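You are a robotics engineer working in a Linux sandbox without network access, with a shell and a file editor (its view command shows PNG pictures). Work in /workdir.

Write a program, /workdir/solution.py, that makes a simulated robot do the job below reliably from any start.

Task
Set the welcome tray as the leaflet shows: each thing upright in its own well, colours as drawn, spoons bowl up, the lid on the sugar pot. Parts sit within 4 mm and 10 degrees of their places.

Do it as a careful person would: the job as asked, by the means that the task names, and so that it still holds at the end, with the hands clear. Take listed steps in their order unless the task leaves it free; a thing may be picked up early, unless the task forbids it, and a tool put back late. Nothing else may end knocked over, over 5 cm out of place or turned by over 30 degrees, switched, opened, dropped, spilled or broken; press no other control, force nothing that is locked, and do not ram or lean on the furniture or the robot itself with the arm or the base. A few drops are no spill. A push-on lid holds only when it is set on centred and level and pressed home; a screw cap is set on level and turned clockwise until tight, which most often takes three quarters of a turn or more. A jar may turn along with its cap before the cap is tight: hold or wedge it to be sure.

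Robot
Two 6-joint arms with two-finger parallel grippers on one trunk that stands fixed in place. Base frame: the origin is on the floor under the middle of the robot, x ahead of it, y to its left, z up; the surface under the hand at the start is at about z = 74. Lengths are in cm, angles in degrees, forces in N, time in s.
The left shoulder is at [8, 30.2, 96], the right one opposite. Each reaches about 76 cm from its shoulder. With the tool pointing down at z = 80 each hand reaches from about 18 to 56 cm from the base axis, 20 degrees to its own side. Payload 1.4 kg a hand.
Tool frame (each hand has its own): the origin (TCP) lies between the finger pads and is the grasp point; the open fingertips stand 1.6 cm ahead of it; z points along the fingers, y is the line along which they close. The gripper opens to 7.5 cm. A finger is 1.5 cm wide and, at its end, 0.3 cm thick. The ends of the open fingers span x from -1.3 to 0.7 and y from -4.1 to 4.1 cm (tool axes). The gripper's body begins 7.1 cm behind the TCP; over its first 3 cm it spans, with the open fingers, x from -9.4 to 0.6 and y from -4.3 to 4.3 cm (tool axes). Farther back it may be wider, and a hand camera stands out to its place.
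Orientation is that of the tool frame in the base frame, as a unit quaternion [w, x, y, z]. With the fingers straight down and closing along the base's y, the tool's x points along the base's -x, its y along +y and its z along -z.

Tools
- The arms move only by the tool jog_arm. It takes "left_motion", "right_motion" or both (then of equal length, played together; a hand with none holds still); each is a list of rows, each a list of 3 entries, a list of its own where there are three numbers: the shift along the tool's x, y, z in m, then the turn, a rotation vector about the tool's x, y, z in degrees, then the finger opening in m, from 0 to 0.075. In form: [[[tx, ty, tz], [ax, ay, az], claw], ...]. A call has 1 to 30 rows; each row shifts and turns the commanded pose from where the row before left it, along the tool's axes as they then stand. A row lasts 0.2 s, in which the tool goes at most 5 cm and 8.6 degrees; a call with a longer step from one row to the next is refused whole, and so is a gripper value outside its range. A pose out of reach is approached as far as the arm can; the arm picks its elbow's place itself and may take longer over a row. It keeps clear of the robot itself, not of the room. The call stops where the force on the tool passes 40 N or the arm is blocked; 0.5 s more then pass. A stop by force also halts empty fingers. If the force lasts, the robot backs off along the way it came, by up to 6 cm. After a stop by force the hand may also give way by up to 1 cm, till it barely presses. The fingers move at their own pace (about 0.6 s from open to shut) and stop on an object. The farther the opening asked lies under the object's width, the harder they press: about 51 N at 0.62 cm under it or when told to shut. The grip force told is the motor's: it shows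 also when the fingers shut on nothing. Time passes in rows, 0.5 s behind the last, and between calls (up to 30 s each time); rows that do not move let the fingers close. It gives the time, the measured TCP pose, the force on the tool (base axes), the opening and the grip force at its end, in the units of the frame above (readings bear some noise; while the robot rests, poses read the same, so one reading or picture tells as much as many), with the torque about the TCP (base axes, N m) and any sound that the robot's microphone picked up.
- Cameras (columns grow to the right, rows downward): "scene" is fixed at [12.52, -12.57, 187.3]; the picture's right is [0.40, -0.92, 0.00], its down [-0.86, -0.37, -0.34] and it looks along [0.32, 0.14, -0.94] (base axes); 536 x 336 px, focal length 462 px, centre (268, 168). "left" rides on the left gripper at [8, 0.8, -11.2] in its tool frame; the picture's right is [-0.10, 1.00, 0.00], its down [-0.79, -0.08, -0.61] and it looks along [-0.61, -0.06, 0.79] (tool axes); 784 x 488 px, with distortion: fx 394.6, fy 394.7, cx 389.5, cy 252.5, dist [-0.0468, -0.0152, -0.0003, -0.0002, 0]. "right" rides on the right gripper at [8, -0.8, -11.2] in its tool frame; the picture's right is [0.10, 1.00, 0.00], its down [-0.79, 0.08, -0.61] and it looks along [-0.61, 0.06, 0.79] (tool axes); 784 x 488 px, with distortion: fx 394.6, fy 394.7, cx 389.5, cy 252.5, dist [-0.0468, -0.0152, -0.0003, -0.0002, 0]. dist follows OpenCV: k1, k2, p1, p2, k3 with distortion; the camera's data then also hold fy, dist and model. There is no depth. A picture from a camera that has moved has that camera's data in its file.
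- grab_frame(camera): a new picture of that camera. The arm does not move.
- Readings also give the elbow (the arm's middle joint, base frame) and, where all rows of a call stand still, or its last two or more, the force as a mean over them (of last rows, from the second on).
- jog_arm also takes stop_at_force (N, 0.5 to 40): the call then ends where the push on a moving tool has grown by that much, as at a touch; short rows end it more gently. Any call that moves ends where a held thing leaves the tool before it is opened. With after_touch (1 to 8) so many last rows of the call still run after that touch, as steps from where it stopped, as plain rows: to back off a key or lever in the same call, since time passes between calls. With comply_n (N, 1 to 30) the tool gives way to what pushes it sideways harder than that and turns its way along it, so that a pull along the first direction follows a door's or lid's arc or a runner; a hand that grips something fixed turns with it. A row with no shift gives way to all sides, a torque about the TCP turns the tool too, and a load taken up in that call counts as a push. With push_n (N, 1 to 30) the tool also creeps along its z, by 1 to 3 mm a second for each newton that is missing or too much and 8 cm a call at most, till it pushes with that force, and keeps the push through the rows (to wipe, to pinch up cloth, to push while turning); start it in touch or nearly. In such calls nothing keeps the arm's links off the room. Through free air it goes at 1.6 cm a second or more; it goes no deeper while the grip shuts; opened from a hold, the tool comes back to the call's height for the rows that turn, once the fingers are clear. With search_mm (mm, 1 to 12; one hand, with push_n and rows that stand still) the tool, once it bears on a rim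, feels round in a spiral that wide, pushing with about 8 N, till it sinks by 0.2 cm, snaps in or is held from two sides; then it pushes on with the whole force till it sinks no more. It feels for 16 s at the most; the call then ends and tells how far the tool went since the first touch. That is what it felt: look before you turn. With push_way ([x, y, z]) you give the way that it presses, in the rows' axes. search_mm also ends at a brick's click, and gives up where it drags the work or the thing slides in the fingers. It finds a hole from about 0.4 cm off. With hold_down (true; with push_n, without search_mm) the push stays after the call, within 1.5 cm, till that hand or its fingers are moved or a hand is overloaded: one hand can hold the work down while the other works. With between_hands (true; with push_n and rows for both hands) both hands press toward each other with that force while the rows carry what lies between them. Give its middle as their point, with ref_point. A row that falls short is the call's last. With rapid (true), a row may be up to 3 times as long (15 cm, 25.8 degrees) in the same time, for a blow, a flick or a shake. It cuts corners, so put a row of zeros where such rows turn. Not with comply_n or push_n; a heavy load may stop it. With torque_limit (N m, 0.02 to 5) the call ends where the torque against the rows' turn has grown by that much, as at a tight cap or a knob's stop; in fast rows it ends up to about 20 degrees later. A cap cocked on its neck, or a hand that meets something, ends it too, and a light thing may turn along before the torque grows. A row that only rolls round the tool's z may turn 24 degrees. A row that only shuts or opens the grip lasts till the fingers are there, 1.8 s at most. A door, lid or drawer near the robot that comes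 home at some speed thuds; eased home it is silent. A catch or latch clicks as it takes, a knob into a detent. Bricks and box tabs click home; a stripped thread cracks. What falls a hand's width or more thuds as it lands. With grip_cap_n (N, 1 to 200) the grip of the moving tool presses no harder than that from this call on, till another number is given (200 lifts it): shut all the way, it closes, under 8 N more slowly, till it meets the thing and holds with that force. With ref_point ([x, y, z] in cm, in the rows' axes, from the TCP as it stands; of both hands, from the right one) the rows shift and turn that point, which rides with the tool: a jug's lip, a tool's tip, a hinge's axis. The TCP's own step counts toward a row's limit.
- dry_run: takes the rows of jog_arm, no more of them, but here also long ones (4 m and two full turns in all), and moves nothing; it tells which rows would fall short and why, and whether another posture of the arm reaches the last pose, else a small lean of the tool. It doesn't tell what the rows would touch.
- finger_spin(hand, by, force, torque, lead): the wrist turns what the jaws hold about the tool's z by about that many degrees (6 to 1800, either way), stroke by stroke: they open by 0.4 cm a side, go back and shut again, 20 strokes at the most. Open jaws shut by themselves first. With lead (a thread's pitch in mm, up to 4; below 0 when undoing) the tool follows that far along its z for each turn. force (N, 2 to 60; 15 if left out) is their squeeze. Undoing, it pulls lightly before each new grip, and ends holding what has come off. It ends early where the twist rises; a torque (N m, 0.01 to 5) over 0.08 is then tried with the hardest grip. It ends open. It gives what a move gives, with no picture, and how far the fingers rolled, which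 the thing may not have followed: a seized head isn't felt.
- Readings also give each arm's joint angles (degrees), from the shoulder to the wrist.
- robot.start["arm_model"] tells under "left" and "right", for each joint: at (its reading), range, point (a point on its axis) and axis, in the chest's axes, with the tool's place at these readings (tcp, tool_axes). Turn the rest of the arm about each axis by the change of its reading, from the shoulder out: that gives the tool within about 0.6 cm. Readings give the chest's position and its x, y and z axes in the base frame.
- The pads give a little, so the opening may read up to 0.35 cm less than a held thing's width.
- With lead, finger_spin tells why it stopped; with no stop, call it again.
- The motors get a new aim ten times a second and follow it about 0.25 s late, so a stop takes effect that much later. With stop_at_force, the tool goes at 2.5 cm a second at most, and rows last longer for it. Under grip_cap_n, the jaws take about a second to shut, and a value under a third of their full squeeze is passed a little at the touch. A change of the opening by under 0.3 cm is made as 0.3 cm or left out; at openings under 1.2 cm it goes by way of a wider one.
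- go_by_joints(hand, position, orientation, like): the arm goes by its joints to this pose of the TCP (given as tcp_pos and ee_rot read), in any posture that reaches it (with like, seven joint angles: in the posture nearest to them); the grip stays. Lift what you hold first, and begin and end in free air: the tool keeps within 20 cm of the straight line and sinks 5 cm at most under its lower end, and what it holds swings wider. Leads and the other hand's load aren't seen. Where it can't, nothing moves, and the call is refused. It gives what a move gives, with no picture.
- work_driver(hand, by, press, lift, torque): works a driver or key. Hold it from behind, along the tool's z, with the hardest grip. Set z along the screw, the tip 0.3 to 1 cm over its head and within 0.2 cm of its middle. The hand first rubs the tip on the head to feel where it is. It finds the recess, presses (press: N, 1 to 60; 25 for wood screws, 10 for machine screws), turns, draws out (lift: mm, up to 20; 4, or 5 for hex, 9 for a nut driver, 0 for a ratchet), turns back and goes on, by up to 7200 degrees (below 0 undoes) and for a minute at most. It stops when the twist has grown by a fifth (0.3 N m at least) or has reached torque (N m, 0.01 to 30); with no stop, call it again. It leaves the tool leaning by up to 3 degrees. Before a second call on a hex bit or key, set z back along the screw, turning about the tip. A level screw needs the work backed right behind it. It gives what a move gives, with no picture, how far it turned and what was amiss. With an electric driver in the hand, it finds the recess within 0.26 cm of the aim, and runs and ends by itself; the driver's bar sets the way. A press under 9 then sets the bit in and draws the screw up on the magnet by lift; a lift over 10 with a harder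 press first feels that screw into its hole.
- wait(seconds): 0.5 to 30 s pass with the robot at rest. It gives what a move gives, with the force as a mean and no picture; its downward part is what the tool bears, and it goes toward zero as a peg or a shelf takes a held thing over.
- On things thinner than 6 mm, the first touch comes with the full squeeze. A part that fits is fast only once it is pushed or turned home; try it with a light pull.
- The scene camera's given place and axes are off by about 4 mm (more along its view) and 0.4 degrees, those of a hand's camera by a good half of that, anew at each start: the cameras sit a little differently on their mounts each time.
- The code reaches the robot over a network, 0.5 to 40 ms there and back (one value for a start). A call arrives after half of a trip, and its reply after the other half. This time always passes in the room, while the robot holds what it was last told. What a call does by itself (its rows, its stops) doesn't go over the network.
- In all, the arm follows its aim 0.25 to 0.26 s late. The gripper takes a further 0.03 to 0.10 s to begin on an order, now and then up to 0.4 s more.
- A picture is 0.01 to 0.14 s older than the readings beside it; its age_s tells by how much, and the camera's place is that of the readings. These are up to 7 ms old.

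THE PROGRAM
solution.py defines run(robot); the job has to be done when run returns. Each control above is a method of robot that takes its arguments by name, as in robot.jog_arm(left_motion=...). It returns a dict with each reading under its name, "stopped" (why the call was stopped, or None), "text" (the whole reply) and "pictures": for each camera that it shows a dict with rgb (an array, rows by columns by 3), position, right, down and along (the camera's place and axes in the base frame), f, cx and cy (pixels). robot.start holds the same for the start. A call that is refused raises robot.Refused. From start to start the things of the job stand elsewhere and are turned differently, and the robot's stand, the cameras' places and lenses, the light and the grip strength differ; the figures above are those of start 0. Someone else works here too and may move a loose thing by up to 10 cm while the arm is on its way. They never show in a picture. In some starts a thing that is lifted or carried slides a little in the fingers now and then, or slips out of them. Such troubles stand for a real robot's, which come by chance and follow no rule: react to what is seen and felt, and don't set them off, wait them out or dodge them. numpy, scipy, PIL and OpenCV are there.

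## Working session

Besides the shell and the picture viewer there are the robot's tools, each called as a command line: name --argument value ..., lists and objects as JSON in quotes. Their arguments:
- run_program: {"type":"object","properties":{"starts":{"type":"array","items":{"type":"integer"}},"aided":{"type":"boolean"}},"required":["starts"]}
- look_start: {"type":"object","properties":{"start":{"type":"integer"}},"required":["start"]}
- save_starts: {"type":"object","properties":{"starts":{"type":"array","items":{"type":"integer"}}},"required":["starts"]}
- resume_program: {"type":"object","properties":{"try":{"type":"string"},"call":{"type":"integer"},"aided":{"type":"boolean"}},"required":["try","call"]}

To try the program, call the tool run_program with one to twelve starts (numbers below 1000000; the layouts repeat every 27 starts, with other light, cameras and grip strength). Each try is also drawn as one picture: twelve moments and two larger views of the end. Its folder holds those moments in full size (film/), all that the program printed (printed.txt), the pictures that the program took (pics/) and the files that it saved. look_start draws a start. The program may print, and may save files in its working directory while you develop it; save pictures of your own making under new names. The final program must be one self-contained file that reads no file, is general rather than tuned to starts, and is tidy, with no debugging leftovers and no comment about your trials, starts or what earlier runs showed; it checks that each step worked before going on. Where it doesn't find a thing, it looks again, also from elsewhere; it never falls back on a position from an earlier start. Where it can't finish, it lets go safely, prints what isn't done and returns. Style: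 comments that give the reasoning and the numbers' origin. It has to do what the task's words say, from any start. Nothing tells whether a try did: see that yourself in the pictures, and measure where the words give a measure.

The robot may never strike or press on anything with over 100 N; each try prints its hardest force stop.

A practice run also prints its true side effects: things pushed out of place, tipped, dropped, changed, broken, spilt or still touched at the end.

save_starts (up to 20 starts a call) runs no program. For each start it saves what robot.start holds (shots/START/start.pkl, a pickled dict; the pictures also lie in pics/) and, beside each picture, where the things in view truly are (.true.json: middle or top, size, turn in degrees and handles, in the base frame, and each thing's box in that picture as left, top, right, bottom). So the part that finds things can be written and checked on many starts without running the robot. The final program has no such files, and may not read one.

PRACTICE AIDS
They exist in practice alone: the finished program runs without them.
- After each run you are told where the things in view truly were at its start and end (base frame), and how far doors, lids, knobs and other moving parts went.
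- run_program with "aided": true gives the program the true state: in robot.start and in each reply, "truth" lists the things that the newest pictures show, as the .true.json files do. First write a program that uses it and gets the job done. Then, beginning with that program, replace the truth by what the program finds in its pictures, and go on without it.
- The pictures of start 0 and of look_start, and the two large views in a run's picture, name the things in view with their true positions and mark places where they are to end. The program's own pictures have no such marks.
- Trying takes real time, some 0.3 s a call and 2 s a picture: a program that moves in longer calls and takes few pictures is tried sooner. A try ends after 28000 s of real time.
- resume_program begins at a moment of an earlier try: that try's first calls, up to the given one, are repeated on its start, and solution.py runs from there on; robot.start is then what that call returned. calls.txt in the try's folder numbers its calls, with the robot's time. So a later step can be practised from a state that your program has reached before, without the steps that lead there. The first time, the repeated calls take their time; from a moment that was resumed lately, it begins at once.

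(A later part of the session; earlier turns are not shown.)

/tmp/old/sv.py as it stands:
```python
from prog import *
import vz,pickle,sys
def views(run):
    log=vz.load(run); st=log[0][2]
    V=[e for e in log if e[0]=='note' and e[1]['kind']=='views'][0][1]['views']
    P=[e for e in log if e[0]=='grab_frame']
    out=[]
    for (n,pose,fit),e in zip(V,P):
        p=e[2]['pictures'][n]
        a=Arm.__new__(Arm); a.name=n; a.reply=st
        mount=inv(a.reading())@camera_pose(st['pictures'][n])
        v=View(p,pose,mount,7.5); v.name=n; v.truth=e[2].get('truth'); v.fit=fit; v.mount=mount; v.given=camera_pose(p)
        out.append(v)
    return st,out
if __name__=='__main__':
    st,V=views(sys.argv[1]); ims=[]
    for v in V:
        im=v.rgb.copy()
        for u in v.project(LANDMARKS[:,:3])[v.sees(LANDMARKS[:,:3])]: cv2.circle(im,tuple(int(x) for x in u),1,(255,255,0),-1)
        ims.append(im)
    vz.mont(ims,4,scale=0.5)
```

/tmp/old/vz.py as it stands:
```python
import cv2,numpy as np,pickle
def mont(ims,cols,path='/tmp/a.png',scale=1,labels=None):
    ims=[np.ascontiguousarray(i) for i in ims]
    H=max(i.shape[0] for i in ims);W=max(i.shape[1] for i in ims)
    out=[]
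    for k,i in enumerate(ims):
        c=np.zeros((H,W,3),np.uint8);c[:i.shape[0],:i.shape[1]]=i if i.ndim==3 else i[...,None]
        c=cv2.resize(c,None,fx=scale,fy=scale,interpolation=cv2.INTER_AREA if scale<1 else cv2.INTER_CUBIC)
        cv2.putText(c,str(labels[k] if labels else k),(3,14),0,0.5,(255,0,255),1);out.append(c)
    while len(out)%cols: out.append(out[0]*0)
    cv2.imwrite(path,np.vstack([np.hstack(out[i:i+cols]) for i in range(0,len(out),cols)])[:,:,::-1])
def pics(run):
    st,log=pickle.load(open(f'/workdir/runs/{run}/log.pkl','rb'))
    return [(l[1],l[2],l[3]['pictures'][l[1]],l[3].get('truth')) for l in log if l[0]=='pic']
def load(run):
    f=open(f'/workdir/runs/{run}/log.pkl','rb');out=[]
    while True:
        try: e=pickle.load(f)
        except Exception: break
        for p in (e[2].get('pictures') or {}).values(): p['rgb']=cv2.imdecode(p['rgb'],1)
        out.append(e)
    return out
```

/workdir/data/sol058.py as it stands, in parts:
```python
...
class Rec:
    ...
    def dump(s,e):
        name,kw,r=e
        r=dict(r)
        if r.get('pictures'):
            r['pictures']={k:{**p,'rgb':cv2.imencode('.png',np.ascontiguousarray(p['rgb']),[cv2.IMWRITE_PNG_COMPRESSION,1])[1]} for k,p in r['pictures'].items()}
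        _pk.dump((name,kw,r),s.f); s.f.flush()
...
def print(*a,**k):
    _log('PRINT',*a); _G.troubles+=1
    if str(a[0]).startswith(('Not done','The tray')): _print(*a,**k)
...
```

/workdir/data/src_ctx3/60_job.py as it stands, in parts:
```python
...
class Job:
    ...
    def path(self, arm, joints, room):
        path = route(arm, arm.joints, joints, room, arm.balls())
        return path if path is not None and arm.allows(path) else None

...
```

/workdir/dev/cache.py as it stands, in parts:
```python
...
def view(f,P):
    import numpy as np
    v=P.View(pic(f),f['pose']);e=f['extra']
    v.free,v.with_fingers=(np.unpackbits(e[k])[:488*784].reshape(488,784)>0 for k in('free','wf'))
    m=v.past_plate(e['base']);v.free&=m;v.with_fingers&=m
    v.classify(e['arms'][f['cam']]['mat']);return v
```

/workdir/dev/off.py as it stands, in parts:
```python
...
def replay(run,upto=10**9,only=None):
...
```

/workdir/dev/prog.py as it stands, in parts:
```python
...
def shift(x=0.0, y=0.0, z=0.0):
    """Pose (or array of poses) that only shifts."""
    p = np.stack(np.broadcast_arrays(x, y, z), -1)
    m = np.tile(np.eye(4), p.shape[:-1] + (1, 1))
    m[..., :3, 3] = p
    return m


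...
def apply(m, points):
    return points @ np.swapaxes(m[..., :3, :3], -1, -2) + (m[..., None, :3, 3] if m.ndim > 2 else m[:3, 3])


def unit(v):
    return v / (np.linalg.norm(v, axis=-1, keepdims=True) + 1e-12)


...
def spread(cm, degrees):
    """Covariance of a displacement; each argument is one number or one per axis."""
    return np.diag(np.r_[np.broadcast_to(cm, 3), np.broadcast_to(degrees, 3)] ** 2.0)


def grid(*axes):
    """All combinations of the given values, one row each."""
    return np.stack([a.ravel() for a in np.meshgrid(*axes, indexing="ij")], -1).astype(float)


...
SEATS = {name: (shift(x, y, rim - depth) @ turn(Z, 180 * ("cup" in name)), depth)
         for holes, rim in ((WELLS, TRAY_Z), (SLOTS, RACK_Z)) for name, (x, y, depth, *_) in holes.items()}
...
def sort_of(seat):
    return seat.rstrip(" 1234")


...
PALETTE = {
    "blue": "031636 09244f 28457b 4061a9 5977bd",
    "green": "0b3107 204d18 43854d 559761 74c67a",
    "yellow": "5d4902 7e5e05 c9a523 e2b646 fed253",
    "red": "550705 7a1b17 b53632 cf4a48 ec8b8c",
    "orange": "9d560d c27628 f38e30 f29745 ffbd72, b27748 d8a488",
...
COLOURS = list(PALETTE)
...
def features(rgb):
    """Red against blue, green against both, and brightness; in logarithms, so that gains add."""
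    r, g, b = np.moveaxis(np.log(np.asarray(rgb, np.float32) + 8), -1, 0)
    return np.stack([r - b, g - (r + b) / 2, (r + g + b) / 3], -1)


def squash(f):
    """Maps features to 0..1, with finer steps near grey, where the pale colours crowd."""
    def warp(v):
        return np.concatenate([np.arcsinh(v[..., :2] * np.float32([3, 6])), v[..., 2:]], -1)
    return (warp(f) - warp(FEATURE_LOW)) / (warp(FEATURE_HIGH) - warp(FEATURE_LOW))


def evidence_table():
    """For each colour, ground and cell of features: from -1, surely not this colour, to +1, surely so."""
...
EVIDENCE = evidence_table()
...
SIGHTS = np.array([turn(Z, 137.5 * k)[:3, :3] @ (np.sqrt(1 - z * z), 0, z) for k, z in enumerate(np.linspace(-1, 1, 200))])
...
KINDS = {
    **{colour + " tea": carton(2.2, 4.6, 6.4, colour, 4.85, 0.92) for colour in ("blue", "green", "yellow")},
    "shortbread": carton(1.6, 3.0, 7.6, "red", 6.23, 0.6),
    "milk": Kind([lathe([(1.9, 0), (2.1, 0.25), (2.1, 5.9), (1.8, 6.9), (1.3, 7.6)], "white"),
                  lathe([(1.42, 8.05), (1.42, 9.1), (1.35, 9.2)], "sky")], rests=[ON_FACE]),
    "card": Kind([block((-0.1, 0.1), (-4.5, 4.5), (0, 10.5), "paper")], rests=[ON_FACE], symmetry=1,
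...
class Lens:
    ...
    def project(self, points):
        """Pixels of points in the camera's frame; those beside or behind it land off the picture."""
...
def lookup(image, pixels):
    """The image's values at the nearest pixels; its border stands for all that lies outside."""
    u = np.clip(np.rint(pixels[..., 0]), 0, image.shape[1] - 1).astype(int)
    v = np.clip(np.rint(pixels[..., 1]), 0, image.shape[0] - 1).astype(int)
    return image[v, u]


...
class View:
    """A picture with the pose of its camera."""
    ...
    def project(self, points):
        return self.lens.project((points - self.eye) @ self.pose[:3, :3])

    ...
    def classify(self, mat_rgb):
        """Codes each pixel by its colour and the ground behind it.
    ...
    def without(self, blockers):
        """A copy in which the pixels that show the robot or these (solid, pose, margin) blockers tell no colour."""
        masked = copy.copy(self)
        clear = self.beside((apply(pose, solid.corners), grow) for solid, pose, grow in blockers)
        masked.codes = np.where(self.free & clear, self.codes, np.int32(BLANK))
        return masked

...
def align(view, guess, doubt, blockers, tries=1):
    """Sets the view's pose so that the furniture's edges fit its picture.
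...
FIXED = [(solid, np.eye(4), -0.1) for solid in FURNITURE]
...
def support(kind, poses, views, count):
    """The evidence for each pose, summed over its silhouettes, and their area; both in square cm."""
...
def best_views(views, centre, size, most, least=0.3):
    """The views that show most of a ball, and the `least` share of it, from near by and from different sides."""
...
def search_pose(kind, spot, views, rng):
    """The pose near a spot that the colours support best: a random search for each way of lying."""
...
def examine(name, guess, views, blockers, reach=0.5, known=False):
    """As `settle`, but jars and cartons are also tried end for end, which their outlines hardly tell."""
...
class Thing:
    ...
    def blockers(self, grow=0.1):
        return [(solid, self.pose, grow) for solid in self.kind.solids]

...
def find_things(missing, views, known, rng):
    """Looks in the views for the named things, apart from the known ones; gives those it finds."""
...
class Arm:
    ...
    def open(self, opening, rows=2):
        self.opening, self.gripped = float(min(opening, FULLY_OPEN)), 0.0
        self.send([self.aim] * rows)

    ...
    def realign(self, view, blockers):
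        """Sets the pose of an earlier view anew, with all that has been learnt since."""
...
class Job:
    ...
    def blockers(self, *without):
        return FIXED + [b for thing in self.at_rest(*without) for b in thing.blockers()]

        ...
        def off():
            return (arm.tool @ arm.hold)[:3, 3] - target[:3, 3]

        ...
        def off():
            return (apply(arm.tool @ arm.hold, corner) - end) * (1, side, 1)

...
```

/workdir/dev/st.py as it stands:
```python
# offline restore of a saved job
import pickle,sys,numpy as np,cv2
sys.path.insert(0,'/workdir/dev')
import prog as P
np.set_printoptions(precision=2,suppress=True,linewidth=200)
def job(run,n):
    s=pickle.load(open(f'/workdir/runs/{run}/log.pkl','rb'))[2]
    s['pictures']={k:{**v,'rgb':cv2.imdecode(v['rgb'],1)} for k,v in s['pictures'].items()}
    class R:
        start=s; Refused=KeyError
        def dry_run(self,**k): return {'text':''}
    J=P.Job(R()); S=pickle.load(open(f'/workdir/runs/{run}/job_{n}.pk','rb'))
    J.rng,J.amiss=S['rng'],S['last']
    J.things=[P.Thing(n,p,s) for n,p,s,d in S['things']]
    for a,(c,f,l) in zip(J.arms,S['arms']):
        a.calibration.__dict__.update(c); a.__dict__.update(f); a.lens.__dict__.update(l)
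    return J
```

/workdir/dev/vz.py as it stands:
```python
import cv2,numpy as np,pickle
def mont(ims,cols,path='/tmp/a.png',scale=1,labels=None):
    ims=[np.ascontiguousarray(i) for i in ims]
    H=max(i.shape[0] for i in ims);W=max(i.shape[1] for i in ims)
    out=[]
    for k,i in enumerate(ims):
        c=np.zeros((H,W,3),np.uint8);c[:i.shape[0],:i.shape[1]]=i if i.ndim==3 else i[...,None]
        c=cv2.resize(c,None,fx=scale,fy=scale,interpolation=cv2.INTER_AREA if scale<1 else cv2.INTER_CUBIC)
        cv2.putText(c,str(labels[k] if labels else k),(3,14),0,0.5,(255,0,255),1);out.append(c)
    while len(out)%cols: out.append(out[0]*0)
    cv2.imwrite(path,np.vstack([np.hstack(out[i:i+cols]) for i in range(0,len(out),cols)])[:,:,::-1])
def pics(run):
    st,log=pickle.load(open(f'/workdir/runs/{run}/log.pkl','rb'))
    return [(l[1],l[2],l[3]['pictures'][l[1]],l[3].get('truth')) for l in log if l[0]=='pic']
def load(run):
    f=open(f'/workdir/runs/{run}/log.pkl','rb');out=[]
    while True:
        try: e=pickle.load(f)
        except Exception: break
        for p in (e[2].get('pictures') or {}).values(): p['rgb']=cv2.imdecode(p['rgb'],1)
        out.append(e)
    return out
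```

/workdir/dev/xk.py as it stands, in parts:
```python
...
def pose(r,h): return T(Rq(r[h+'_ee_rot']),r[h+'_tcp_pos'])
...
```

View /tmp/a.png

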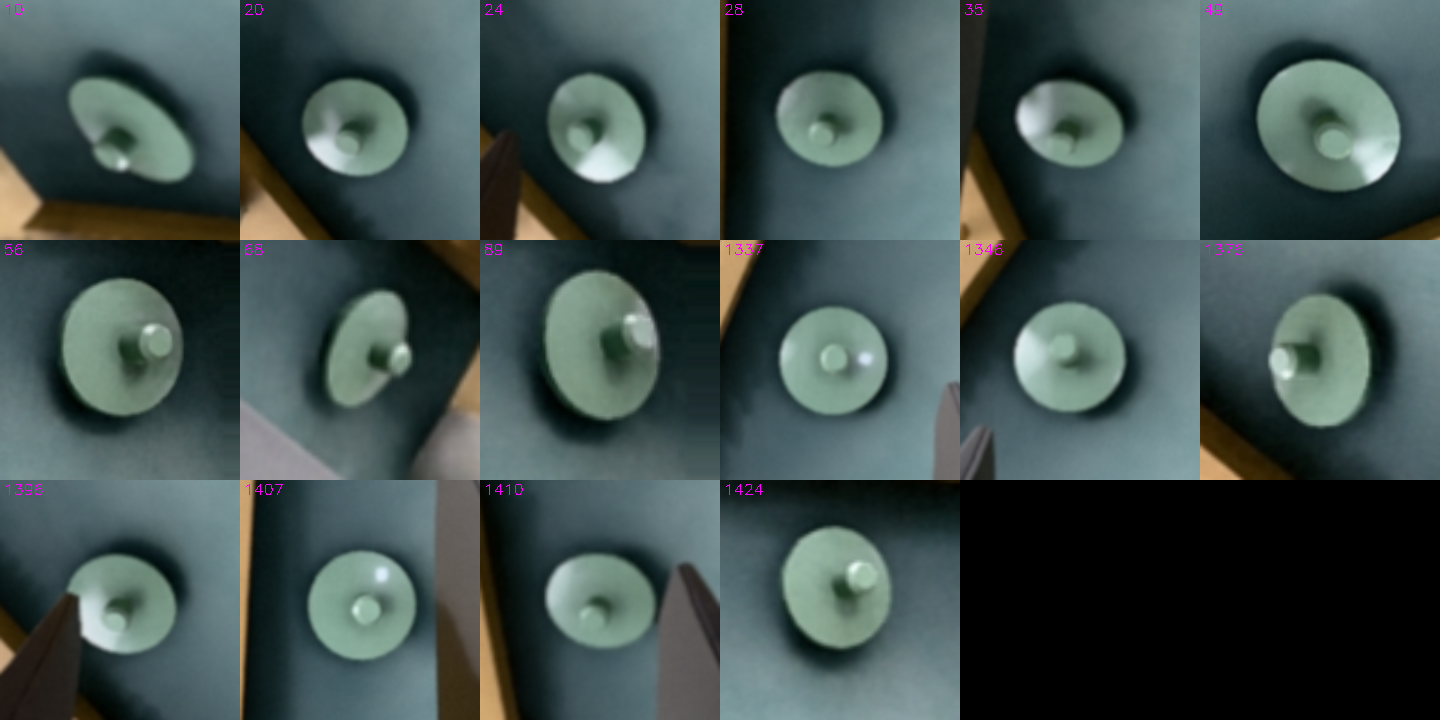

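```bash
cd /workdir/dev; cat > /tmp/t.py <<'E'
from off import *
import vz
views,base=pickle.load(open('/tmp/v106.pk','rb'))
rng=np.random.default_rng(0)
known=[P.Thing(P.sort_of(s),P.SEATS[s][0],s) for s in P.STEPS if s!='lid']
idn=P.identify
def identify(name,spot,views,b,rng):
    t=idn(name,spot,views,b,rng); print('  ',name,spot,t and (t.centre,t.share,t.colour,t.merit)); return t
P.identify=identify
for name,vs in (('survey',[v for v in views if v.n<90]),('a',[v for v in views if 1330<v.n<1392]),('b',[v for v in views if 1392<=v.n<1445])):
    print(name)
    f=P.find_things(['lid'],vs,known*(name!='survey'),rng)
    spot=np.array([1.5,-33.7,76.2])
    sh=P.best_views(vs,spot,3,6)
    t=P.examine('lid',P.shift(1.5,-33.7,75.2),sh,P.FIXED); print('direct',t.centre,t.share,t.colour,t.evidence,t.shown)
c=P.COLOURS.index('celadon')
ims=[];lab=[]
for v in views:
    px=v.project(spot[None])[0]
    if 20<px[0]<760 and 20<px[1]<470 and P.lookup(v.free,px[None])[0]:
        s=int(6*395/np.linalg.norm(v.eye-spot))
        e=((P.EVIDENCE[c][v.codes]+1)*127).astype(np.uint8)
        im=cv2.getRectSubPix(e,(2*s,2*s),tuple(map(float,px)))
        ims.append(cv2.resize(im,(240,240)));lab.append(v.n)
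        print(v.n,np.median(cv2.getRectSubPix(v.rgb,(s//2,s//2),tuple(map(float,px))).reshape(-1,3),0),np.median(cv2.getRectSubPix(v.rgb,(2*s,2*s),tuple(map(float,px)))[[0,-1]].reshape(-1,3),0))
vz.mont(ims,6,labels=lab)
E
export OMP_NUM_THREADS=1; PYTHONPATH=.:$PYTHONPATH python /tmp/t.py
```

```text
survey
   lid [ 6.3 40.8 77.2] (array([ 7.38, 41.49, 77.5 ]), np.float32(0.4905837), np.float64(0.2089002155170839), np.float64(1.4328271614125483))
   lid [-21.3 -25.2  77.2] None
   lid [  1.5 -32.4  77.2] None
direct [  1.46 -33.74  76.55] 0.327888 -0.389044743083442 -36.84977742147327 90.71861033107382
a
   lid [  0.9 -31.8  77.2] None
   lid [ 11.1 -19.2  77.2] None
direct [  1.47 -33.47  76.55] 0.29214057 -0.5940654996629913 -44.55385561232704 70.99822096654678
b
   lid [  0.9 -33.   77.2] None
   lid [ 9.9 18.6 77.2] None
   lid [11.1 26.4 77.2] None
   lid [11.7 40.2 77.2] None
direct [  1.45 -33.69  76.55] 0.34195536 -0.19628040224568866 -17.526731888719695 85.29435485250883
10 [108.  131.5 120.5] [111.  134.  126.5]
20 [ 95. 119. 107.] [70. 91. 94.]
24 [107. 134. 121.] [70. 88. 93.]
28 [ 94.  120.  107.5] [63.5 83.5 88. ]
35 [ 99. 120. 110.] [68.  85.  84.5]
49 [ 94. 120. 108.] [101.  126.  119.5]
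56 [ 91. 111.  96.] [61.  79.5 80.5]
68 [114. 138. 121.] [70. 84. 88.]
89 [ 82.5 104.   89. ] [66.5 83.5 87. ]
1337 [125. 157. 142.] [ 91. 110. 110.]
1346 [118. 148. 134.] [ 89. 111. 115.]
1366 [119. 144. 127.] [102.  122.  122.5]
1376 [110. 135. 117.] [ 98. 117. 115.]
1396 [117. 146. 131.] [ 75.  95. 102.]
1407 [128. 162. 148.] [ 75.   96.  100.5]
1410 [118. 147. 132.] [78.5 92.  95.5]
1424 [120. 147. 127.] [74.5 84.5 84.5]
```

View /tmp/a.png

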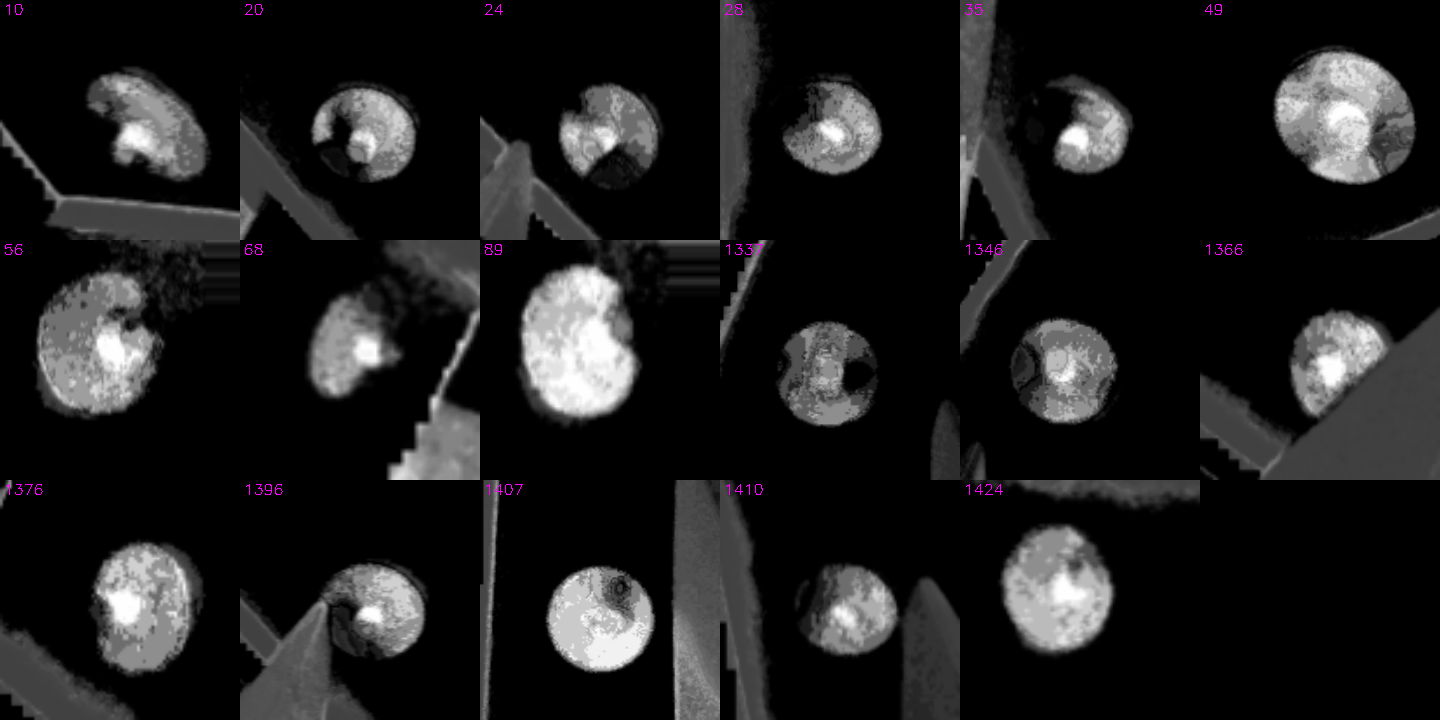

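```bash
cd /workdir; for n in lid pot; do grep -h "found $n" runs/04[0-9]*/log.txt runs/05*/log.txt | grep -o 'c-\?[0-9.]* s[0-9.]*' | sort -u | tr '\n' ';'; echo; done; echo; grep -H "found " runs/05[4-8]*/log.txt | awk '{for(i=1;i<=NF;i++) if($i ~ /^c-?[0-9]/){c=substr($i,2)+0; if(c<0.35 && c!=0) print}}' | cut -c1-150 | head -40; cat dev/cache.py; ls dev
```

```text
c0.26 s0.76;c0.39 s0.83;c0.45 s0.88;c0.49 s0.61;c0.50 s0.77;c0.51 s0.66;c0.52 s0.83;c0.53 s0.74;c0.53 s0.83;c0.54 s0.78;c0.54 s0.81;c0.58 s0.71;c0.59 s0.81;c0.61 s0.81;c0.64 s0.51;c0.65 s0.69;c0.66 s0.65;c0.66 s0.91;c0.69 s0.75;c0.70 s0.77;c0.71 s0.90;c0.75 s0.82;c0.75 s0.86;c0.76 s0.76;c0.76 s0.77;c0.79 s0.83;
c0.17 s0.77;c0.26 s0.71;c0.28 s0.65;c0.33 s0.73;c0.36 s0.79;c0.37 s0.68;c0.45 s0.73;c0.45 s0.75;c0.47 s0.80;c0.48 s0.66;c0.48 s0.68;c0.49 s0.67;c0.49 s0.73;c0.51 s0.71;c0.53 s0.53;c0.53 s0.75;c0.53 s0.76;c0.57 s0.79;c0.58 s0.73;c0.60 s0.68;c0.60 s0.70;c0.60 s0.74;c0.61 s0.63;c0.61 s0.73;c0.63 s0.76;c0.68 s0.78;

runs/058_start22/log.txt:  84  found purple jam  [-6.98 47.53 76.  ] c0.26 s0.73 err[-0.13 -0.04 -0.  ] tilt 90/90
runs/058_start43/log.txt:  85  found purple jam  [ 3.51 47.13 75.98] c0.23 s0.62 err[-0.24 -0.04 -0.02] tilt 90/90
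# cache.py RUN: per-picture cache of a run (png-encoded) for quick access
import sys,pickle,os,glob,cv2
def rundir(r):
    return r if 'start' in r else sorted(glob.glob(f'/workdir/runs/*_start{r}'))[-1].split('/')[-1]
def frames(run):
    run=rundir(run);p=f'/workdir/data/r{run}.pkl'
    if os.path.exists(p): return pickle.load(open(p,'rb'))
    f=open(f'/workdir/runs/{run}/log.pkl','rb');out={};last=None
    while True:
        try: name,kw,r=pickle.load(f)
        except Exception: break
        if name=='grab_frame': pic=list(r['pictures'].values())[0];tr=r.get('truth');cam=kw['camera']
        if name in('jog_arm','start'): last=r
        if name=='note' and kw['kind']=='state':
            if kw['pose'] is not None: out[kw['pic']]=dict(pose=kw['pose'],truth=tr,cam=cam,pic=pic,first=kw['things'],extra=kw.get('extra'),width=last[cam+'_width'])
            if kw['pic'] in out: out[kw['pic']]['things']=kw['things']
    return out
def pic(f): return {**f['pic'],'rgb':cv2.imdecode(f['pic']['rgb'],1)}
def view(f,P):
    import numpy as np
    v=P.View(pic(f),f['pose']);e=f['extra']
    v.free,v.with_fingers=(np.unpackbits(e[k])[:488*784].reshape(488,784)>0 for k in('free','wf'))
    m=v.past_plate(e['base']);v.free&=m;v.with_fingers&=m
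    v.classify(e['arms'][f['cam']]['mat']);return v
__pycache__
an1.py
an2.py
an3.py
an4.py
an5.py
an6.py
an7.py
at.py
b2.py
ba.pkl
ba.py
build.py
c1.py
c2.py
c3.py
c4.py
c5.py
c6.py
cache.py
cam0.py
cand.py
cand2.py
cc.sh
ch.py
cl.py
cl2.py
cq.py
cr.py
cr2.py
crops.py
cs.py
d1.py
dj.py
dots.py
dv.py
e1.py
e2.py
e3.py
ed.py
ends.py
f1.py
f2.py
few.py
fk.py
gm.py
gr.py
jb.py
jt.py
kin0.py
l1.py
l2.py
l3.py
l4.py
last.py
ld.py
lk.py
lr.py
mk.py
mk2.py
ms.py
mt.py
off.py
offl.py
old_survey.py
op.py
ortho.py
ov.py
ovx.py
pl.py
pl2.py
prog.py
r_servo.py
r_survey.py
rc.py
rec.py
res.sh
rp.py
rp.sh
rr.py
s1.py
sc.py
sl.py
sm.py
spy.py
st.py
sv.py
t1.py
t2.py
t3.py
t4.py
t5.py
tch.py
tr.py
tx.py
vz.py
why.py
xa.py
xc.py
xd.py
xg.py
xk.py
xp.py
xr.py
xs.py
xw.py
```

```bash
cd /workdir/dev; cat > /tmp/t.py <<'E'
from off import *
views,base=pickle.load(open('/tmp/v106.pk','rb'))
rng=np.random.default_rng(0)
for name,vs in (('survey',[v for v in views if v.n<90]),('a',[v for v in views if 1330<v.n<1392]),('b',[v for v in views if 1392<=v.n<1445])):
    spot=np.array([1.2,-32.4,77.2])
    sh=P.best_views(vs,spot,3,6)
    k=P.KINDS['lid']
    poses=P.search_pose(k,spot,sh,rng); tot,area=P.support(k,poses,sh,P.SKIN)
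    print(name,[v.n for v in sh],poses[:,:3,3],tot,area)
    t=P.examine('lid',poses[0],sh,P.FIXED); print('direct',t.centre,t.share,t.colour,t.evidence,t.shown)
E
export OMP_NUM_THREADS=1; PYTHONPATH=.:$PYTHONPATH python /tmp/t.py; df -h /workdir | tail -1; ls ../runs | wc -l
```

```text
survey [49, 20, 28, 38, 17, 31] [[  1.54 -32.98  75.2 ]
 [  1.54 -33.13  77.64]] [-24.77 -18.06] [90.52 68.56]
direct [  1.94 -32.8   76.54] 0.7618362 -0.3094036855937655 -29.043871478438668 89.87047676145684
a [1337, 1346, 1372, 1331, 1340, 1349] [[  2.06 -33.28  75.2 ]
 [  1.59 -32.93  77.64]] [-43.08 -25.62] [70.68 46.11]
direct [  1.8  -32.81  76.56] 0.7804298 -0.5822770570481087 -43.85543820826594 71.31713241561314
b [1407, 1392, 1396, 1436, 1433, 1410] [[  1.3  -32.89  75.2 ]
 [  1.41 -33.34  77.64]] [-8.86 -5.57] [85.35 71.41]
direct [  1.46 -32.82  76.56] 0.7192467 -0.11678987600371941 -10.430540861951616 85.31031711703704
/dev/vda        252G   26G   57G  31% /
137
```

```bash
cd /workdir/dev; sed -i 's/sh=P.best_views(vs,spot,3,6)/sh=P.best_views([v.without([]) for v in vs],spot,3,6)/' /tmp/t.py; export OMP_NUM_THREADS=1; PYTHONPATH=.:$PYTHONPATH python /tmp/t.py; ls ../data | head -80 | tr '\n' ' '; ls ../runs/*/log.pkl | tr '\n' ' '; cat sv.py
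```

```text
survey [49, 20, 28, 56, 24, 35] [[  1.49 -32.93  75.2 ]
 [  1.65 -32.62  77.64]] [-2.15  1.16] [89.65 63.25]
direct [  1.6  -32.89  76.55] 0.39962125 -0.027228182686886204 -2.5460705061446935 89.50864636922489
a [1337, 1346, 1376, 1366, 1343] [[  1.46 -33.06  75.2 ]
 [  1.55 -32.96  77.64]] [-7.05 -5.6 ] [52.1  34.92]
direct [  1.57 -32.99  76.55] 0.4398734 -0.128154998206734 -7.148372053739837 51.779112432340696
b [1396, 1407, 1410, 1436, 1424] [[  1.18 -32.96  75.2 ]
 [  1.58 -32.5   77.64]] [6.02 3.12] [58.59 50.52]
direct [  1.4  -32.87  76.56] 0.57555014 0.10044346162696151 6.156657140779314 57.29475270022668
0.pkl 1.pkl 12.pkl 13.pkl 15.pkl 16.pkl 17.pkl 19.pkl 3.pkl 4.pkl 6.pkl 7.pkl 9.pkl base0.pkl base1.pkl base10.pkl base11.pkl base12.pkl base13.pkl base14.pkl base15.pkl base16.pkl base17.pkl base18.pkl base19.pkl base2.pkl base20.pkl base21.pkl base22.pkl base23.pkl base24.pkl base25.pkl base26.pkl base3.pkl base4.pkl base5.pkl base6.pkl base7.pkl base8.pkl base9.pkl cand_033_start0.pk cand_033_start12.pk cand_033_start14.pk cand_038_start15.pk cand_038_start17.pk cand_040_start13.pk cand_040_start18.pk cand_040_start19.pk cand_040_start7.pk cand_041_start1.pk cand_041_start26.pk cand_041_start3.pk cand_041_start4.pk col.npz col2.npy f0.pkl f1.pkl f12.pkl f13.pkl f15.pkl f16.pkl f17.pkl f19.pkl f3.pkl f4.pkl f6.pkl f7.pkl f9.pkl p0.pkl p1.pkl p12.pkl p13.pkl p15.pkl p16.pkl p17.pkl p19.pkl p3.pkl p4.pkl p6.pkl p7.pkl ../runs/004_start0/log.pkl ../runs/005_start11/log.pkl ../runs/005_start2/log.pkl ../runs/006_start2/log.pkl ../runs/007_start2/log.pkl ../runs/008_start0/log.pkl ../runs/009_start0/log.pkl ../runs/010_start0/log.pkl ../runs/011_start1/log.pkl ../runs/011_start12/log.pkl ../runs/011_start13/log.pkl ../runs/011_start15/log.pkl ../runs/011_start16/log.pkl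 ../runs/011_start17/log.pkl ../runs/011_start19/log.pkl ../runs/011_start3/log.pkl ../runs/011_start4/log.pkl ../runs/011_start6/log.pkl ../runs/011_start7/log.pkl ../runs/011_start9/log.pkl ../runs/014_start0/log.pkl ../runs/015_start0/log.pkl ../runs/016_start0/log.pkl ../runs/016_start2/log.pkl ../runs/016_start5/log.pkl ../runs/017_start14/log.pkl ../runs/017_start8/log.pkl ../runs/017_start9/log.pkl ../runs/018_start14/log.pkl ../runs/018_start6/log.pkl ../runs/018_start8/log.pkl ../runs/018_start9/log.pkl ../runs/021_start14/log.pkl ../runs/021_start2/log.pkl ../runs/021_start6/log.pkl ../runs/021_start9/log.pkl ../runs/022_start14/log.pkl ../runs/022_start2/log.pkl ../runs/022_start5/log.pkl ../runs/023_start2/log.pkl ../runs/023_start6/log.pkl ../runs/024_start6/log.pkl ../runs/024_start8/log.pkl ../runs/024_start9/log.pkl ../runs/025_start2/log.pkl ../runs/025_start8/log.pkl ../runs/026_start2/log.pkl ../runs/026_start8/log.pkl ../runs/027_start8/log.pkl ../runs/028_start8/log.pkl ../runs/029_start8/log.pkl ../runs/030_start8/log.pkl ../runs/031_start8/log.pkl ../runs/032_start8/log.pkl ../runs/033_start0/log.pkl ../runs/033_start12/log.pkl ../runs/033_start14/log.pkl ../runs/033_start26/log.pkl ../runs/034_start15/log.pkl ../runs/034_start17/log.pkl ../runs/034_start18/log.pkl ../runs/034_start7/log.pkl ../runs/035_start12/log.pkl ../runs/035_start17/log.pkl ../runs/035_start24/log.pkl ../runs/035_start7/log.pkl ../runs/036_start17/log.pkl ../runs/037_start21/log.pkl ../runs/037_start24/log.pkl ../runs/037_start9/log.pkl ../runs/038_start15/log.pkl ../runs/038_start17/log.pkl ../runs/038_start18/log.pkl ../runs/038_start7/log.pkl ../runs/040_start13/log.pkl ../runs/040_start18/log.pkl ../runs/040_start19/log.pkl ../runs/040_start7/log.pkl ../runs/041_start1/log.pkl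 ../runs/041_start26/log.pkl ../runs/041_start3/log.pkl ../runs/041_start4/log.pkl ../runs/042_start1/log.pkl ../runs/043_start1/log.pkl ../runs/044_start10/log.pkl ../runs/044_start11/log.pkl ../runs/044_start16/log.pkl ../runs/044_start20/log.pkl ../runs/044_start6/log.pkl ../runs/044_start9/log.pkl ../runs/050_start20/log.pkl ../runs/051_start16/log.pkl ../runs/052_start2/log.pkl ../runs/052_start21/log.pkl ../runs/052_start22/log.pkl ../runs/052_start23/log.pkl ../runs/052_start24/log.pkl ../runs/052_start25/log.pkl ../runs/054_start22/log.pkl ../runs/055_start22/log.pkl ../runs/056_start22/log.pkl ../runs/058_start22/log.pkl ../runs/058_start24/log.pkl ../runs/058_start32/log.pkl ../runs/058_start35/log.pkl ../runs/058_start43/log.pkl ../runs/058_start47/log.pkl # sv.py RUN pic_from pic_to: sighting of all seated things in those views
import sys,numpy as np
from st import *
import prog as P, cache
run=sys.argv[1];a,b=map(int,sys.argv[2:4]);F=cache.frames(run)
V=[cache.view(F[k],P) for k in range(a,b+1) if k in F]
import glob
J=job(cache.rundir(run),sorted(int(p.split('_')[-1][:-3]) for p in glob.glob(f'/workdir/runs/{cache.rundir(run)}/job_*.pk'))[0])
J.things=[P.Thing(n,p,s) for n,p,s in F[b]['first']]
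for t in J.things:
    if t.seat:
        s=J.sighting(t,V)
        print(t.seat,None if not s else f'seat {s.seat} s{s.share:.2f} c{s.colour:.2f} shown {s.shown/t.kind.size**2:.1f} d{np.linalg.norm(s.centre-t.centre):.2f} tilt {P.angle_between(s.pose[:3,2],P.Z):.0f}')
```

```bash
cd /workdir/dev; cat > /tmp/mkset.py <<'E'
# survey data sets: views (compact) + things
import sys,os,glob,pickle,numpy as np,cv2
import off,cache
from off import P
def devrun(run):
    f=open(f'/workdir/runs/{run}/log.pkl','rb');F=[];things=None
    while True:
        try: name,kw,r=pickle.load(f)
        except Exception: break
        if name=='grab_frame': pic=list(r['pictures'].values())[0];cam=kw['camera']
        if name=='note' and kw['kind']=='state':
            if kw['pose'] is not None:
                if things: break
                if not kw.get('extra'): return None
                F.append(dict(pose=kw['pose'],cam=cam,pic=pic,extra=kw['extra']))
            elif len(kw['things'])>10: things=kw['things']
    if not things or len(F)<12: return None
    V=[]
    for fr in F:
        v=cache.view(fr,P); v.name=fr['cam']; v.mat=fr['extra']['arms'][fr['cam']]['mat']; V.append(v)
    # the first views were realigned later
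    for v in V[:]:
        P.align(v,v.pose,P.spread(0.15,0.3),P.FIXED)
    return V,things
def pack(V): return [dict(pose=v.pose,name=v.name,mat=v.mat,rgb=cv2.imencode('.png',v.rgb)[1],lens=v.lens,free=np.packbits(v.free)) for v in V]
for run in sys.argv[1:]:
    out=f'/workdir/data/set_{run}.pk'
    if os.path.exists(out): continue
    try:
        if os.path.exists(f'/workdir/runs/{run}/log.pkl'):
            r=devrun(run)
            if not r: print(run,'none'); continue
            V,things=r
        else:
            ns=sorted(int(os.path.basename(f).split('_')[0]) for f in glob.glob(f'/workdir/runs/{run}/pics/*.png'))
            J,V=off.replay(run,upto=88)
            for v in V:
                a=J.arms[v.name=='left']; a.realign(v,P.FIXED); v.mat=a.mat_rgb
            J.things=[P.Thing(P.sort_of(s),P.SEATS[s][0],s) for s in P.SLOTS]
            things=[(t.name,t.pose,t.seat) for t in J.things+P.find_things(J.missing,V,J.things,J.rng)]
        pickle.dump((pack(V),things),open(out,'wb')); print(run,len(V),len(things),flush=True)
    except Exception as e: print(run,'ERR',repr(e))
E
export OMP_NUM_THREADS=1; export PYTHONPATH=.:$PYTHONPATH; cd /workdir/dev
A=$(cd ../runs; ls -d 033* 034* 035* 037* 038* 040* 041* 044* 052* 058* | awk -F_ '{r[$2]=$0} END{for(k in r) print r[k]}' | sort)
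B=$(cd ../runs; ls -d 059* 060*)
(python /tmp/mkset.py $A > /tmp/o1.txt 2>&1 &  python /tmp/mkset.py $B > /tmp/o2.txt 2>&1; wait); cat /tmp/o1.txt /tmp/o2.txt | tr '\n' ';'
```

```text
033_start0 26 20;033_start14 26 20;035_start12 26 20;038_start15 26 20;038_start17 26 20;040_start13 44 20;040_start18 26 20;040_start19 44 20;040_start7 26 20;041_start1 26 20;041_start26 26 20;041_start3 26 20;041_start4 26 20;044_start10 26 20;044_start11 26 20;044_start16 26 20;044_start20 26 20;044_start6 26 20;044_start9 26 20;052_start2 26 20;052_start21 26 20;052_start23 26 20;052_start25 26 20;058_start22 26 20;058_start24 26 20;058_start32 26 20;058_start35 26 20;058_start43 26 20;058_start47 26 20;059_start100 21 20;059_start101 21 20;059_start102 21 20;059_start103 22 20;059_start104 22 20;059_start105 22 20;060_start106 22 19;060_start107 21 20;060_start108 23 20;060_start109 22 20;060_start110 22 20;060_start111 22 20;
```

```bash
cd /workdir/dev; cat > sets.py <<'E'
import glob,pickle,numpy as np,cv2,sys
sys.path.insert(0,'/workdir/dev')
import prog as P
np.set_printoptions(precision=2,suppress=True,linewidth=200)
NAMES=[f.split('set_')[1][:-3] for f in sorted(glob.glob('/workdir/data/set_*.pk'))]
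def load(run):
    D,things=pickle.load(open(f'/workdir/data/set_{run}.pk','rb'));V=[]
    for d in D:
        v=P.View.__new__(P.View); v.lens=d['lens']; v.rgb=cv2.imdecode(d['rgb'],1); v.pose=d['pose']; v.name=d['name']
        v.free=v.with_fingers=np.unpackbits(d['free'])[:488*784].reshape(488,784)>0
        v.mat=v.classify(d['mat']); V.append(v)
    T=[P.Thing(*t) for t in things]
    if run=='060_start106':
        T=[t for t in T if t.name!='lid']+[P.Thing('lid',P.shift(1.5,-32.9,75.2))]
    return V,T
E
cat > /tmp/t.py <<'E'
from sets import *
out={}
c=P.COLOURS.index('celadon')
for run in NAMES:
    V,T=load(run); o={'lid':[],'pot':[],'mat':[]}
    for v in V:
        bal=(P.features(P.MAT_RGB)-P.features(v.mat))*(1,1,.5)
        rgb=cv2.GaussianBlur(v.rgb,(3,3),0)
        for t in T:
            if t.name not in o: continue
            m=v.without([b for x in T if x is not t for b in x.blockers()])
            pts=P.apply(t.pose,t.kind.points); own=P.unit(v.eye-t.centre)@t.pose[:3,:3]
            w=np.maximum(t.kind.areas@own,0)*t.kind.bare[(P.SIGHTS@own).argmax()]*(t.kind.colours==c)*(P.lookup(m.codes,v.project(pts))!=P.BLANK)
            k=np.random.rand(len(w))<w/np.linalg.norm(t.kind.areas,axis=1).max()*.5
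            o[t.name].append(P.features(P.lookup(rgb,v.project(pts[k])))+bal)
        m=v.without([b for x in T for b in x.blockers(.3)]+P.FIXED[:1]+P.FIXED[2:])
        pts=P.grid(np.arange(-20,10,1.3),np.arange(-42,42,1.3),[P.MAT_Z]); px=v.project(pts); k=P.lookup(m.codes,px)//P.CELLS==0
        o['mat'].append(P.features(P.lookup(rgb,px[k]))+bal)
    o={k:np.vstack(x) if x else np.zeros((0,3)) for k,x in o.items()}; out[run]=o
    print(run,*[f"{k} {np.median(x,0)}" for k,x in o.items() if len(x)],np.median([v.mat for v in V],0))
pickle.dump(out,open('/tmp/col.pk','wb'))
for ch in P.PALETTE['celadon'].split(',')+[P.PALETTE['mat']]: print(P.features([list(bytes.fromhex(x)) for x in ch.split()]))
E
export OMP_NUM_THREADS=1; PYTHONPATH=.:$PYTHONPATH python /tmp/t.py
```

```text
033_start0 lid [-0.12  0.17  4.96] pot [-0.14  0.19  4.63] mat [-0.27  0.12  4.56] [ 79.   99.5 104. ]
033_start14 lid [-0.09  0.15  4.96] pot [-0.13  0.24  4.26] mat [-0.28  0.12  4.54] [ 85.5 100.5  95.5]
035_start12 lid [0.   0.19 4.62] pot [-0.11  0.19  4.58] mat [-0.28  0.12  4.47] [70.   90.   91.25]
038_start15 lid [-0.11  0.18  4.79] pot [-0.15  0.2   4.52] mat [-0.27  0.12  4.64] [113.  127.5 118.5]
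038_start17 lid [-0.07  0.22  4.38] pot [-0.11  0.17  4.73] mat [-0.29  0.13  4.29] [52.  70.5 66. ]
040_start13 lid [-0.15  0.18  4.68] pot [-0.16  0.19  4.65] mat [-0.3   0.12  4.51] [ 83.  103.  101.5]
040_start18 lid [-0.    0.17  4.8 ] pot [-0.08  0.17  4.75] mat [-0.27  0.12  4.52] [ 73.5  93.  102.5]
040_start19 lid [-0.13  0.17  5.03] pot [-0.19  0.27  4.19] mat [-0.28  0.12  4.69] [106. 128. 130.]
040_start7 lid [-0.11  0.15  4.96] pot [-0.16  0.24  4.3 ] mat [-0.28  0.12  4.47] [68.5 86.  81. ]
041_start1 lid [-0.08  0.2   4.39] pot [-0.09  0.18  4.77] mat [-0.28  0.12  4.56] [ 68.5  97.  107. ]
041_start26 lid [-0.09  0.18  4.88] pot [-0.2   0.23  4.4 ] mat [-0.27  0.12  4.57] [ 73.   95.5 107.5]
041_start3 lid [-0.07  0.15  4.81] pot [-0.32  0.39  3.81] mat [-0.28  0.12  4.46] [62.  84.5 87. ]
041_start4 lid [-0.11  0.17  5.02] pot [-0.11  0.19  4.81] mat [-0.27  0.12  4.6 ] [ 89.5 112.5 116. ]
044_start10 lid [0.03 0.18 4.73] pot [-0.02  0.29  4.1 ] mat [-0.27  0.12  4.48] [63.  81.  85.5]
044_start11 lid [-0.11  0.18  4.77] pot [-0.22  0.25  4.32] mat [-0.27  0.11  4.55] [ 68.5  92.5 101. ]
044_start16 lid [-0.1   0.22  4.54] pot [-0.16  0.2   4.6 ] mat [-0.29  0.11  4.59] [ 84.  107.  110.5]
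044_start20 lid [-0.09  0.17  4.91] pot [-0.24  0.31  4.09] mat [-0.28  0.12  4.46] [62.  83.5 90.5]
044_start6 lid [-0.06  0.16  4.87] pot [-0.2   0.24  4.41] mat [-0.28  0.12  4.45] [61. 83. 86.]
044_start9 lid [-0.12  0.17  5.08] pot [-0.14  0.19  4.63] mat [-0.27  0.12  4.54] [75.5 96.5 97.5]
052_start2 lid [-0.1   0.18  4.79] pot [-0.12  0.23  4.27] mat [-0.29  0.12  4.51] [71.5 91.  97. ]
052_start21 lid [-0.07  0.17  4.98] pot [-0.1   0.16  4.81] mat [-0.27  0.12  4.56] [79.  96.5 98. ]
052_start23 lid [-0.09  0.17  4.91] pot [-0.18  0.2   4.57] mat [-0.28  0.12  4.45] [66.5  86.25 89.5 ]
052_start25 lid [-0.11  0.17  4.99] pot [-0.13  0.18  4.98] mat [-0.28  0.12  4.58] [ 85.5 110.  115. ]
058_start22 lid [-0.09  0.16  4.93] pot [-0.14  0.24  4.36] mat [-0.28  0.12  4.46] [67.5 89.  88. ]
058_start24 lid [-0.07  0.17  4.93] pot [-0.13  0.26  4.31] mat [-0.26  0.11  4.57] [71. 93. 96.]
058_start32 lid [-0.11  0.17  5.05] pot [-0.12  0.18  4.81] mat [-0.28  0.12  4.56] [ 79.5 101.  109. ]
058_start35 lid [-0.06  0.13  5.01] pot [-0.09  0.37  3.93] mat [-0.28  0.12  4.4 ] [58. 76. 73.]
058_start43 lid [-0.1   0.24  4.34] pot [-0.2   0.21  4.54] mat [-0.31  0.12  4.54] [ 90.  113.5 110. ]
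058_start47 lid [-0.05  0.15  4.86] pot [-0.19  0.29  4.15] mat [-0.28  0.12  4.42] [51.  73.5 79.5]
059_start100 lid [-0.12  0.18  4.95] pot [-0.22  0.29  4.09] mat [-0.27  0.12  4.57] [ 83. 105. 110.]
059_start101 lid [-0.08  0.16  4.98] pot [-0.21  0.3   4.23] mat [-0.28  0.12  4.5 ] [68. 93. 99.]
059_start102 lid [-0.11  0.18  4.79] pot [-0.11  0.18  4.85] mat [-0.28  0.12  4.55] [ 87. 104. 102.]
059_start103 lid [-0.11  0.17  4.92] pot [-0.15  0.22  4.39] mat [-0.28  0.12  4.51] [ 78.   99.5 100.5]
059_start104 lid [-0.09  0.16  4.88] pot [-0.17  0.2   4.6 ] mat [-0.29  0.12  4.55] [ 83.5 104.5 100.5]
059_start105 lid [-0.11  0.18  4.74] pot [-0.13  0.24  4.34] mat [-0.27  0.12  4.65] [ 96.  118.  123.5]
060_start106 lid [-0.18  0.18  4.66] pot [-0.15  0.18  4.99] mat [-0.29  0.12  4.61] [117.   138.5  138.75]
060_start107 lid [-0.12  0.19  4.86] pot [-0.17  0.2   4.74] mat [-0.3   0.12  4.58] [ 98. 131. 148.]
060_start108 lid [-0.14  0.18  5.04] pot [-0.14  0.18  4.81] mat [-0.29  0.12  4.52] [ 96. 114. 114.]
060_start109 lid [-0.04  0.22  4.38] pot [-0.1   0.18  4.86] mat [-0.29  0.12  4.56] [ 77.  104.5 115.5]
060_start110 lid [-0.08  0.18  4.8 ] pot [-0.12  0.25  4.25] mat [-0.29  0.12  4.5 ] [68. 89. 97.]
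060_start111 lid [-0.08  0.17  4.89] pot [-0.24  0.36  3.91] mat [-0.28  0.12  4.57] [ 83.5 113.5 127.5]
[[-0.25  0.36  3.91]
 [-0.13  0.3   4.44]
 [-0.07  0.26  4.77]
 [-0.06  0.2   5.04]
 [-0.03  0.17  5.29]]
[[-0.13  0.3   4.44]
 [ 0.38  0.24  4.36]]
[[-0.41  0.25  3.69]
 [-0.3   0.14  4.29]
 [-0.27  0.11  4.54]
 [-0.24  0.1   4.68]
 [-0.23  0.1   4.94]]
```

```bash
cd /workdir/dev; cat > /tmp/t.py <<'E'
from sets import *
out=pickle.load(open('/tmp/col.pk','rb'))
def hx(a,b,l): return bytes(np.clip(np.exp([l+a/2-b/3,l+2*b/3,l-a/2-b/3])-8,0,255).round().astype(np.uint8)).hex()
c=P.COLOURS.index('celadon')
def ev(E,f,c=c,g=0):
    st=P.squash(f.astype(np.float32))*P.LEVELS
    return E[c][g*P.CELLS+np.ravel_multi_index(tuple(st.astype(int).T),P.LEVELS,mode='clip')]
base=P.PALETTE['celadon']
opts={'old':base}
for k,ch in enumerate(([(-.2,.22,4.35),(-.15,.18,4.7),(-.09,.15,5.05)],[(-.22,.24,4.3),(-.17,.19,4.65),(-.11,.17,4.9),(-.08,.12,5.15)],[(-.17,.19,4.6),(-.11,.17,4.9),(-.06,.10,5.25)])):
    opts[k]=base+', '+' '.join(hx(*x) for x in ch)
for k,txt in opts.items():
    P.PALETTE['celadon']=txt; E=P.evidence_table(); print(k,txt)
    for what in ('lid','pot'):
        m=np.array([ev(E,o[what]).mean() for o in out.values()]); print('  ',what,np.sort(m)[:8],m.mean().round(2))
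    m=np.array([(ev(E,o['mat'])>0).mean()*100 for o in out.values()]); print('   mat%>0',np.sort(m)[-8:],m.mean().round(2))
    m=np.array([ev(E,o['mat']).mean() for o in out.values()]); print('   mat mean',np.sort(m)[-8:],m.mean().round(2))
E
export OMP_NUM_THREADS=1; PYTHONPATH=.:$PYTHONPATH python /tmp/t.py
```

```text
old 1f372a 40604a 608468 84a88c b0d6b6, 40604a 505434
   lid [-0.06  0.15  0.3   0.41  0.43  0.44  0.44  0.45] 0.54
   pot [0.17 0.18 0.21 0.22 0.22 0.24 0.3  0.31] 0.42
   mat%>0 [1.28 1.32 1.39 1.48 1.7  2.25 2.36 2.86] 0.6
   mat mean [-0.95 -0.95 -0.94 -0.94 -0.93 -0.93 -0.92 -0.92] -0.97
0 1f372a 40604a 608468 84a88c b0d6b6, 40604a 505434, 395248 587468 86a493
   lid [0.24 0.46 0.53 0.54 0.57 0.58 0.59 0.61] 0.67
   pot [0.21 0.28 0.29 0.35 0.35 0.38 0.41 0.41] 0.53
   mat%>0 [0.9  0.9  1.16 1.22 1.58 2.1  2.15 2.43] 0.52
   mat mean [-0.94 -0.93 -0.93 -0.92 -0.92 -0.91 -0.91 -0.9 ] -0.96
1 1f372a 40604a 608468 84a88c b0d6b6, 40604a 505434, 354e44 526f63 708e7e 97b3a4
   lid [0.26 0.48 0.54 0.61 0.62 0.63 0.63 0.64] 0.7
   pot [0.2  0.27 0.31 0.38 0.38 0.4  0.44 0.44] 0.55
   mat%>0 [0.75 0.85 1.29 1.42 1.58 2.02 2.32 2.4 ] 0.52
   mat mean [-0.93 -0.93 -0.93 -0.92 -0.92 -0.91 -0.91 -0.9 ] -0.96
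2 1f372a 40604a 608468 84a88c b0d6b6, 40604a 505434, 4e695e 708e7e abc4b6
   lid [0.21 0.45 0.53 0.63 0.63 0.63 0.63 0.64] 0.71
   pot [0.2  0.28 0.32 0.32 0.33 0.36 0.39 0.4 ] 0.53
   mat%>0 [0.83 0.98 1.03 1.32 1.42 1.96 2.02 2.04] 0.48
   mat mean [-0.95 -0.94 -0.94 -0.94 -0.93 -0.93 -0.93 -0.92] -0.97
```

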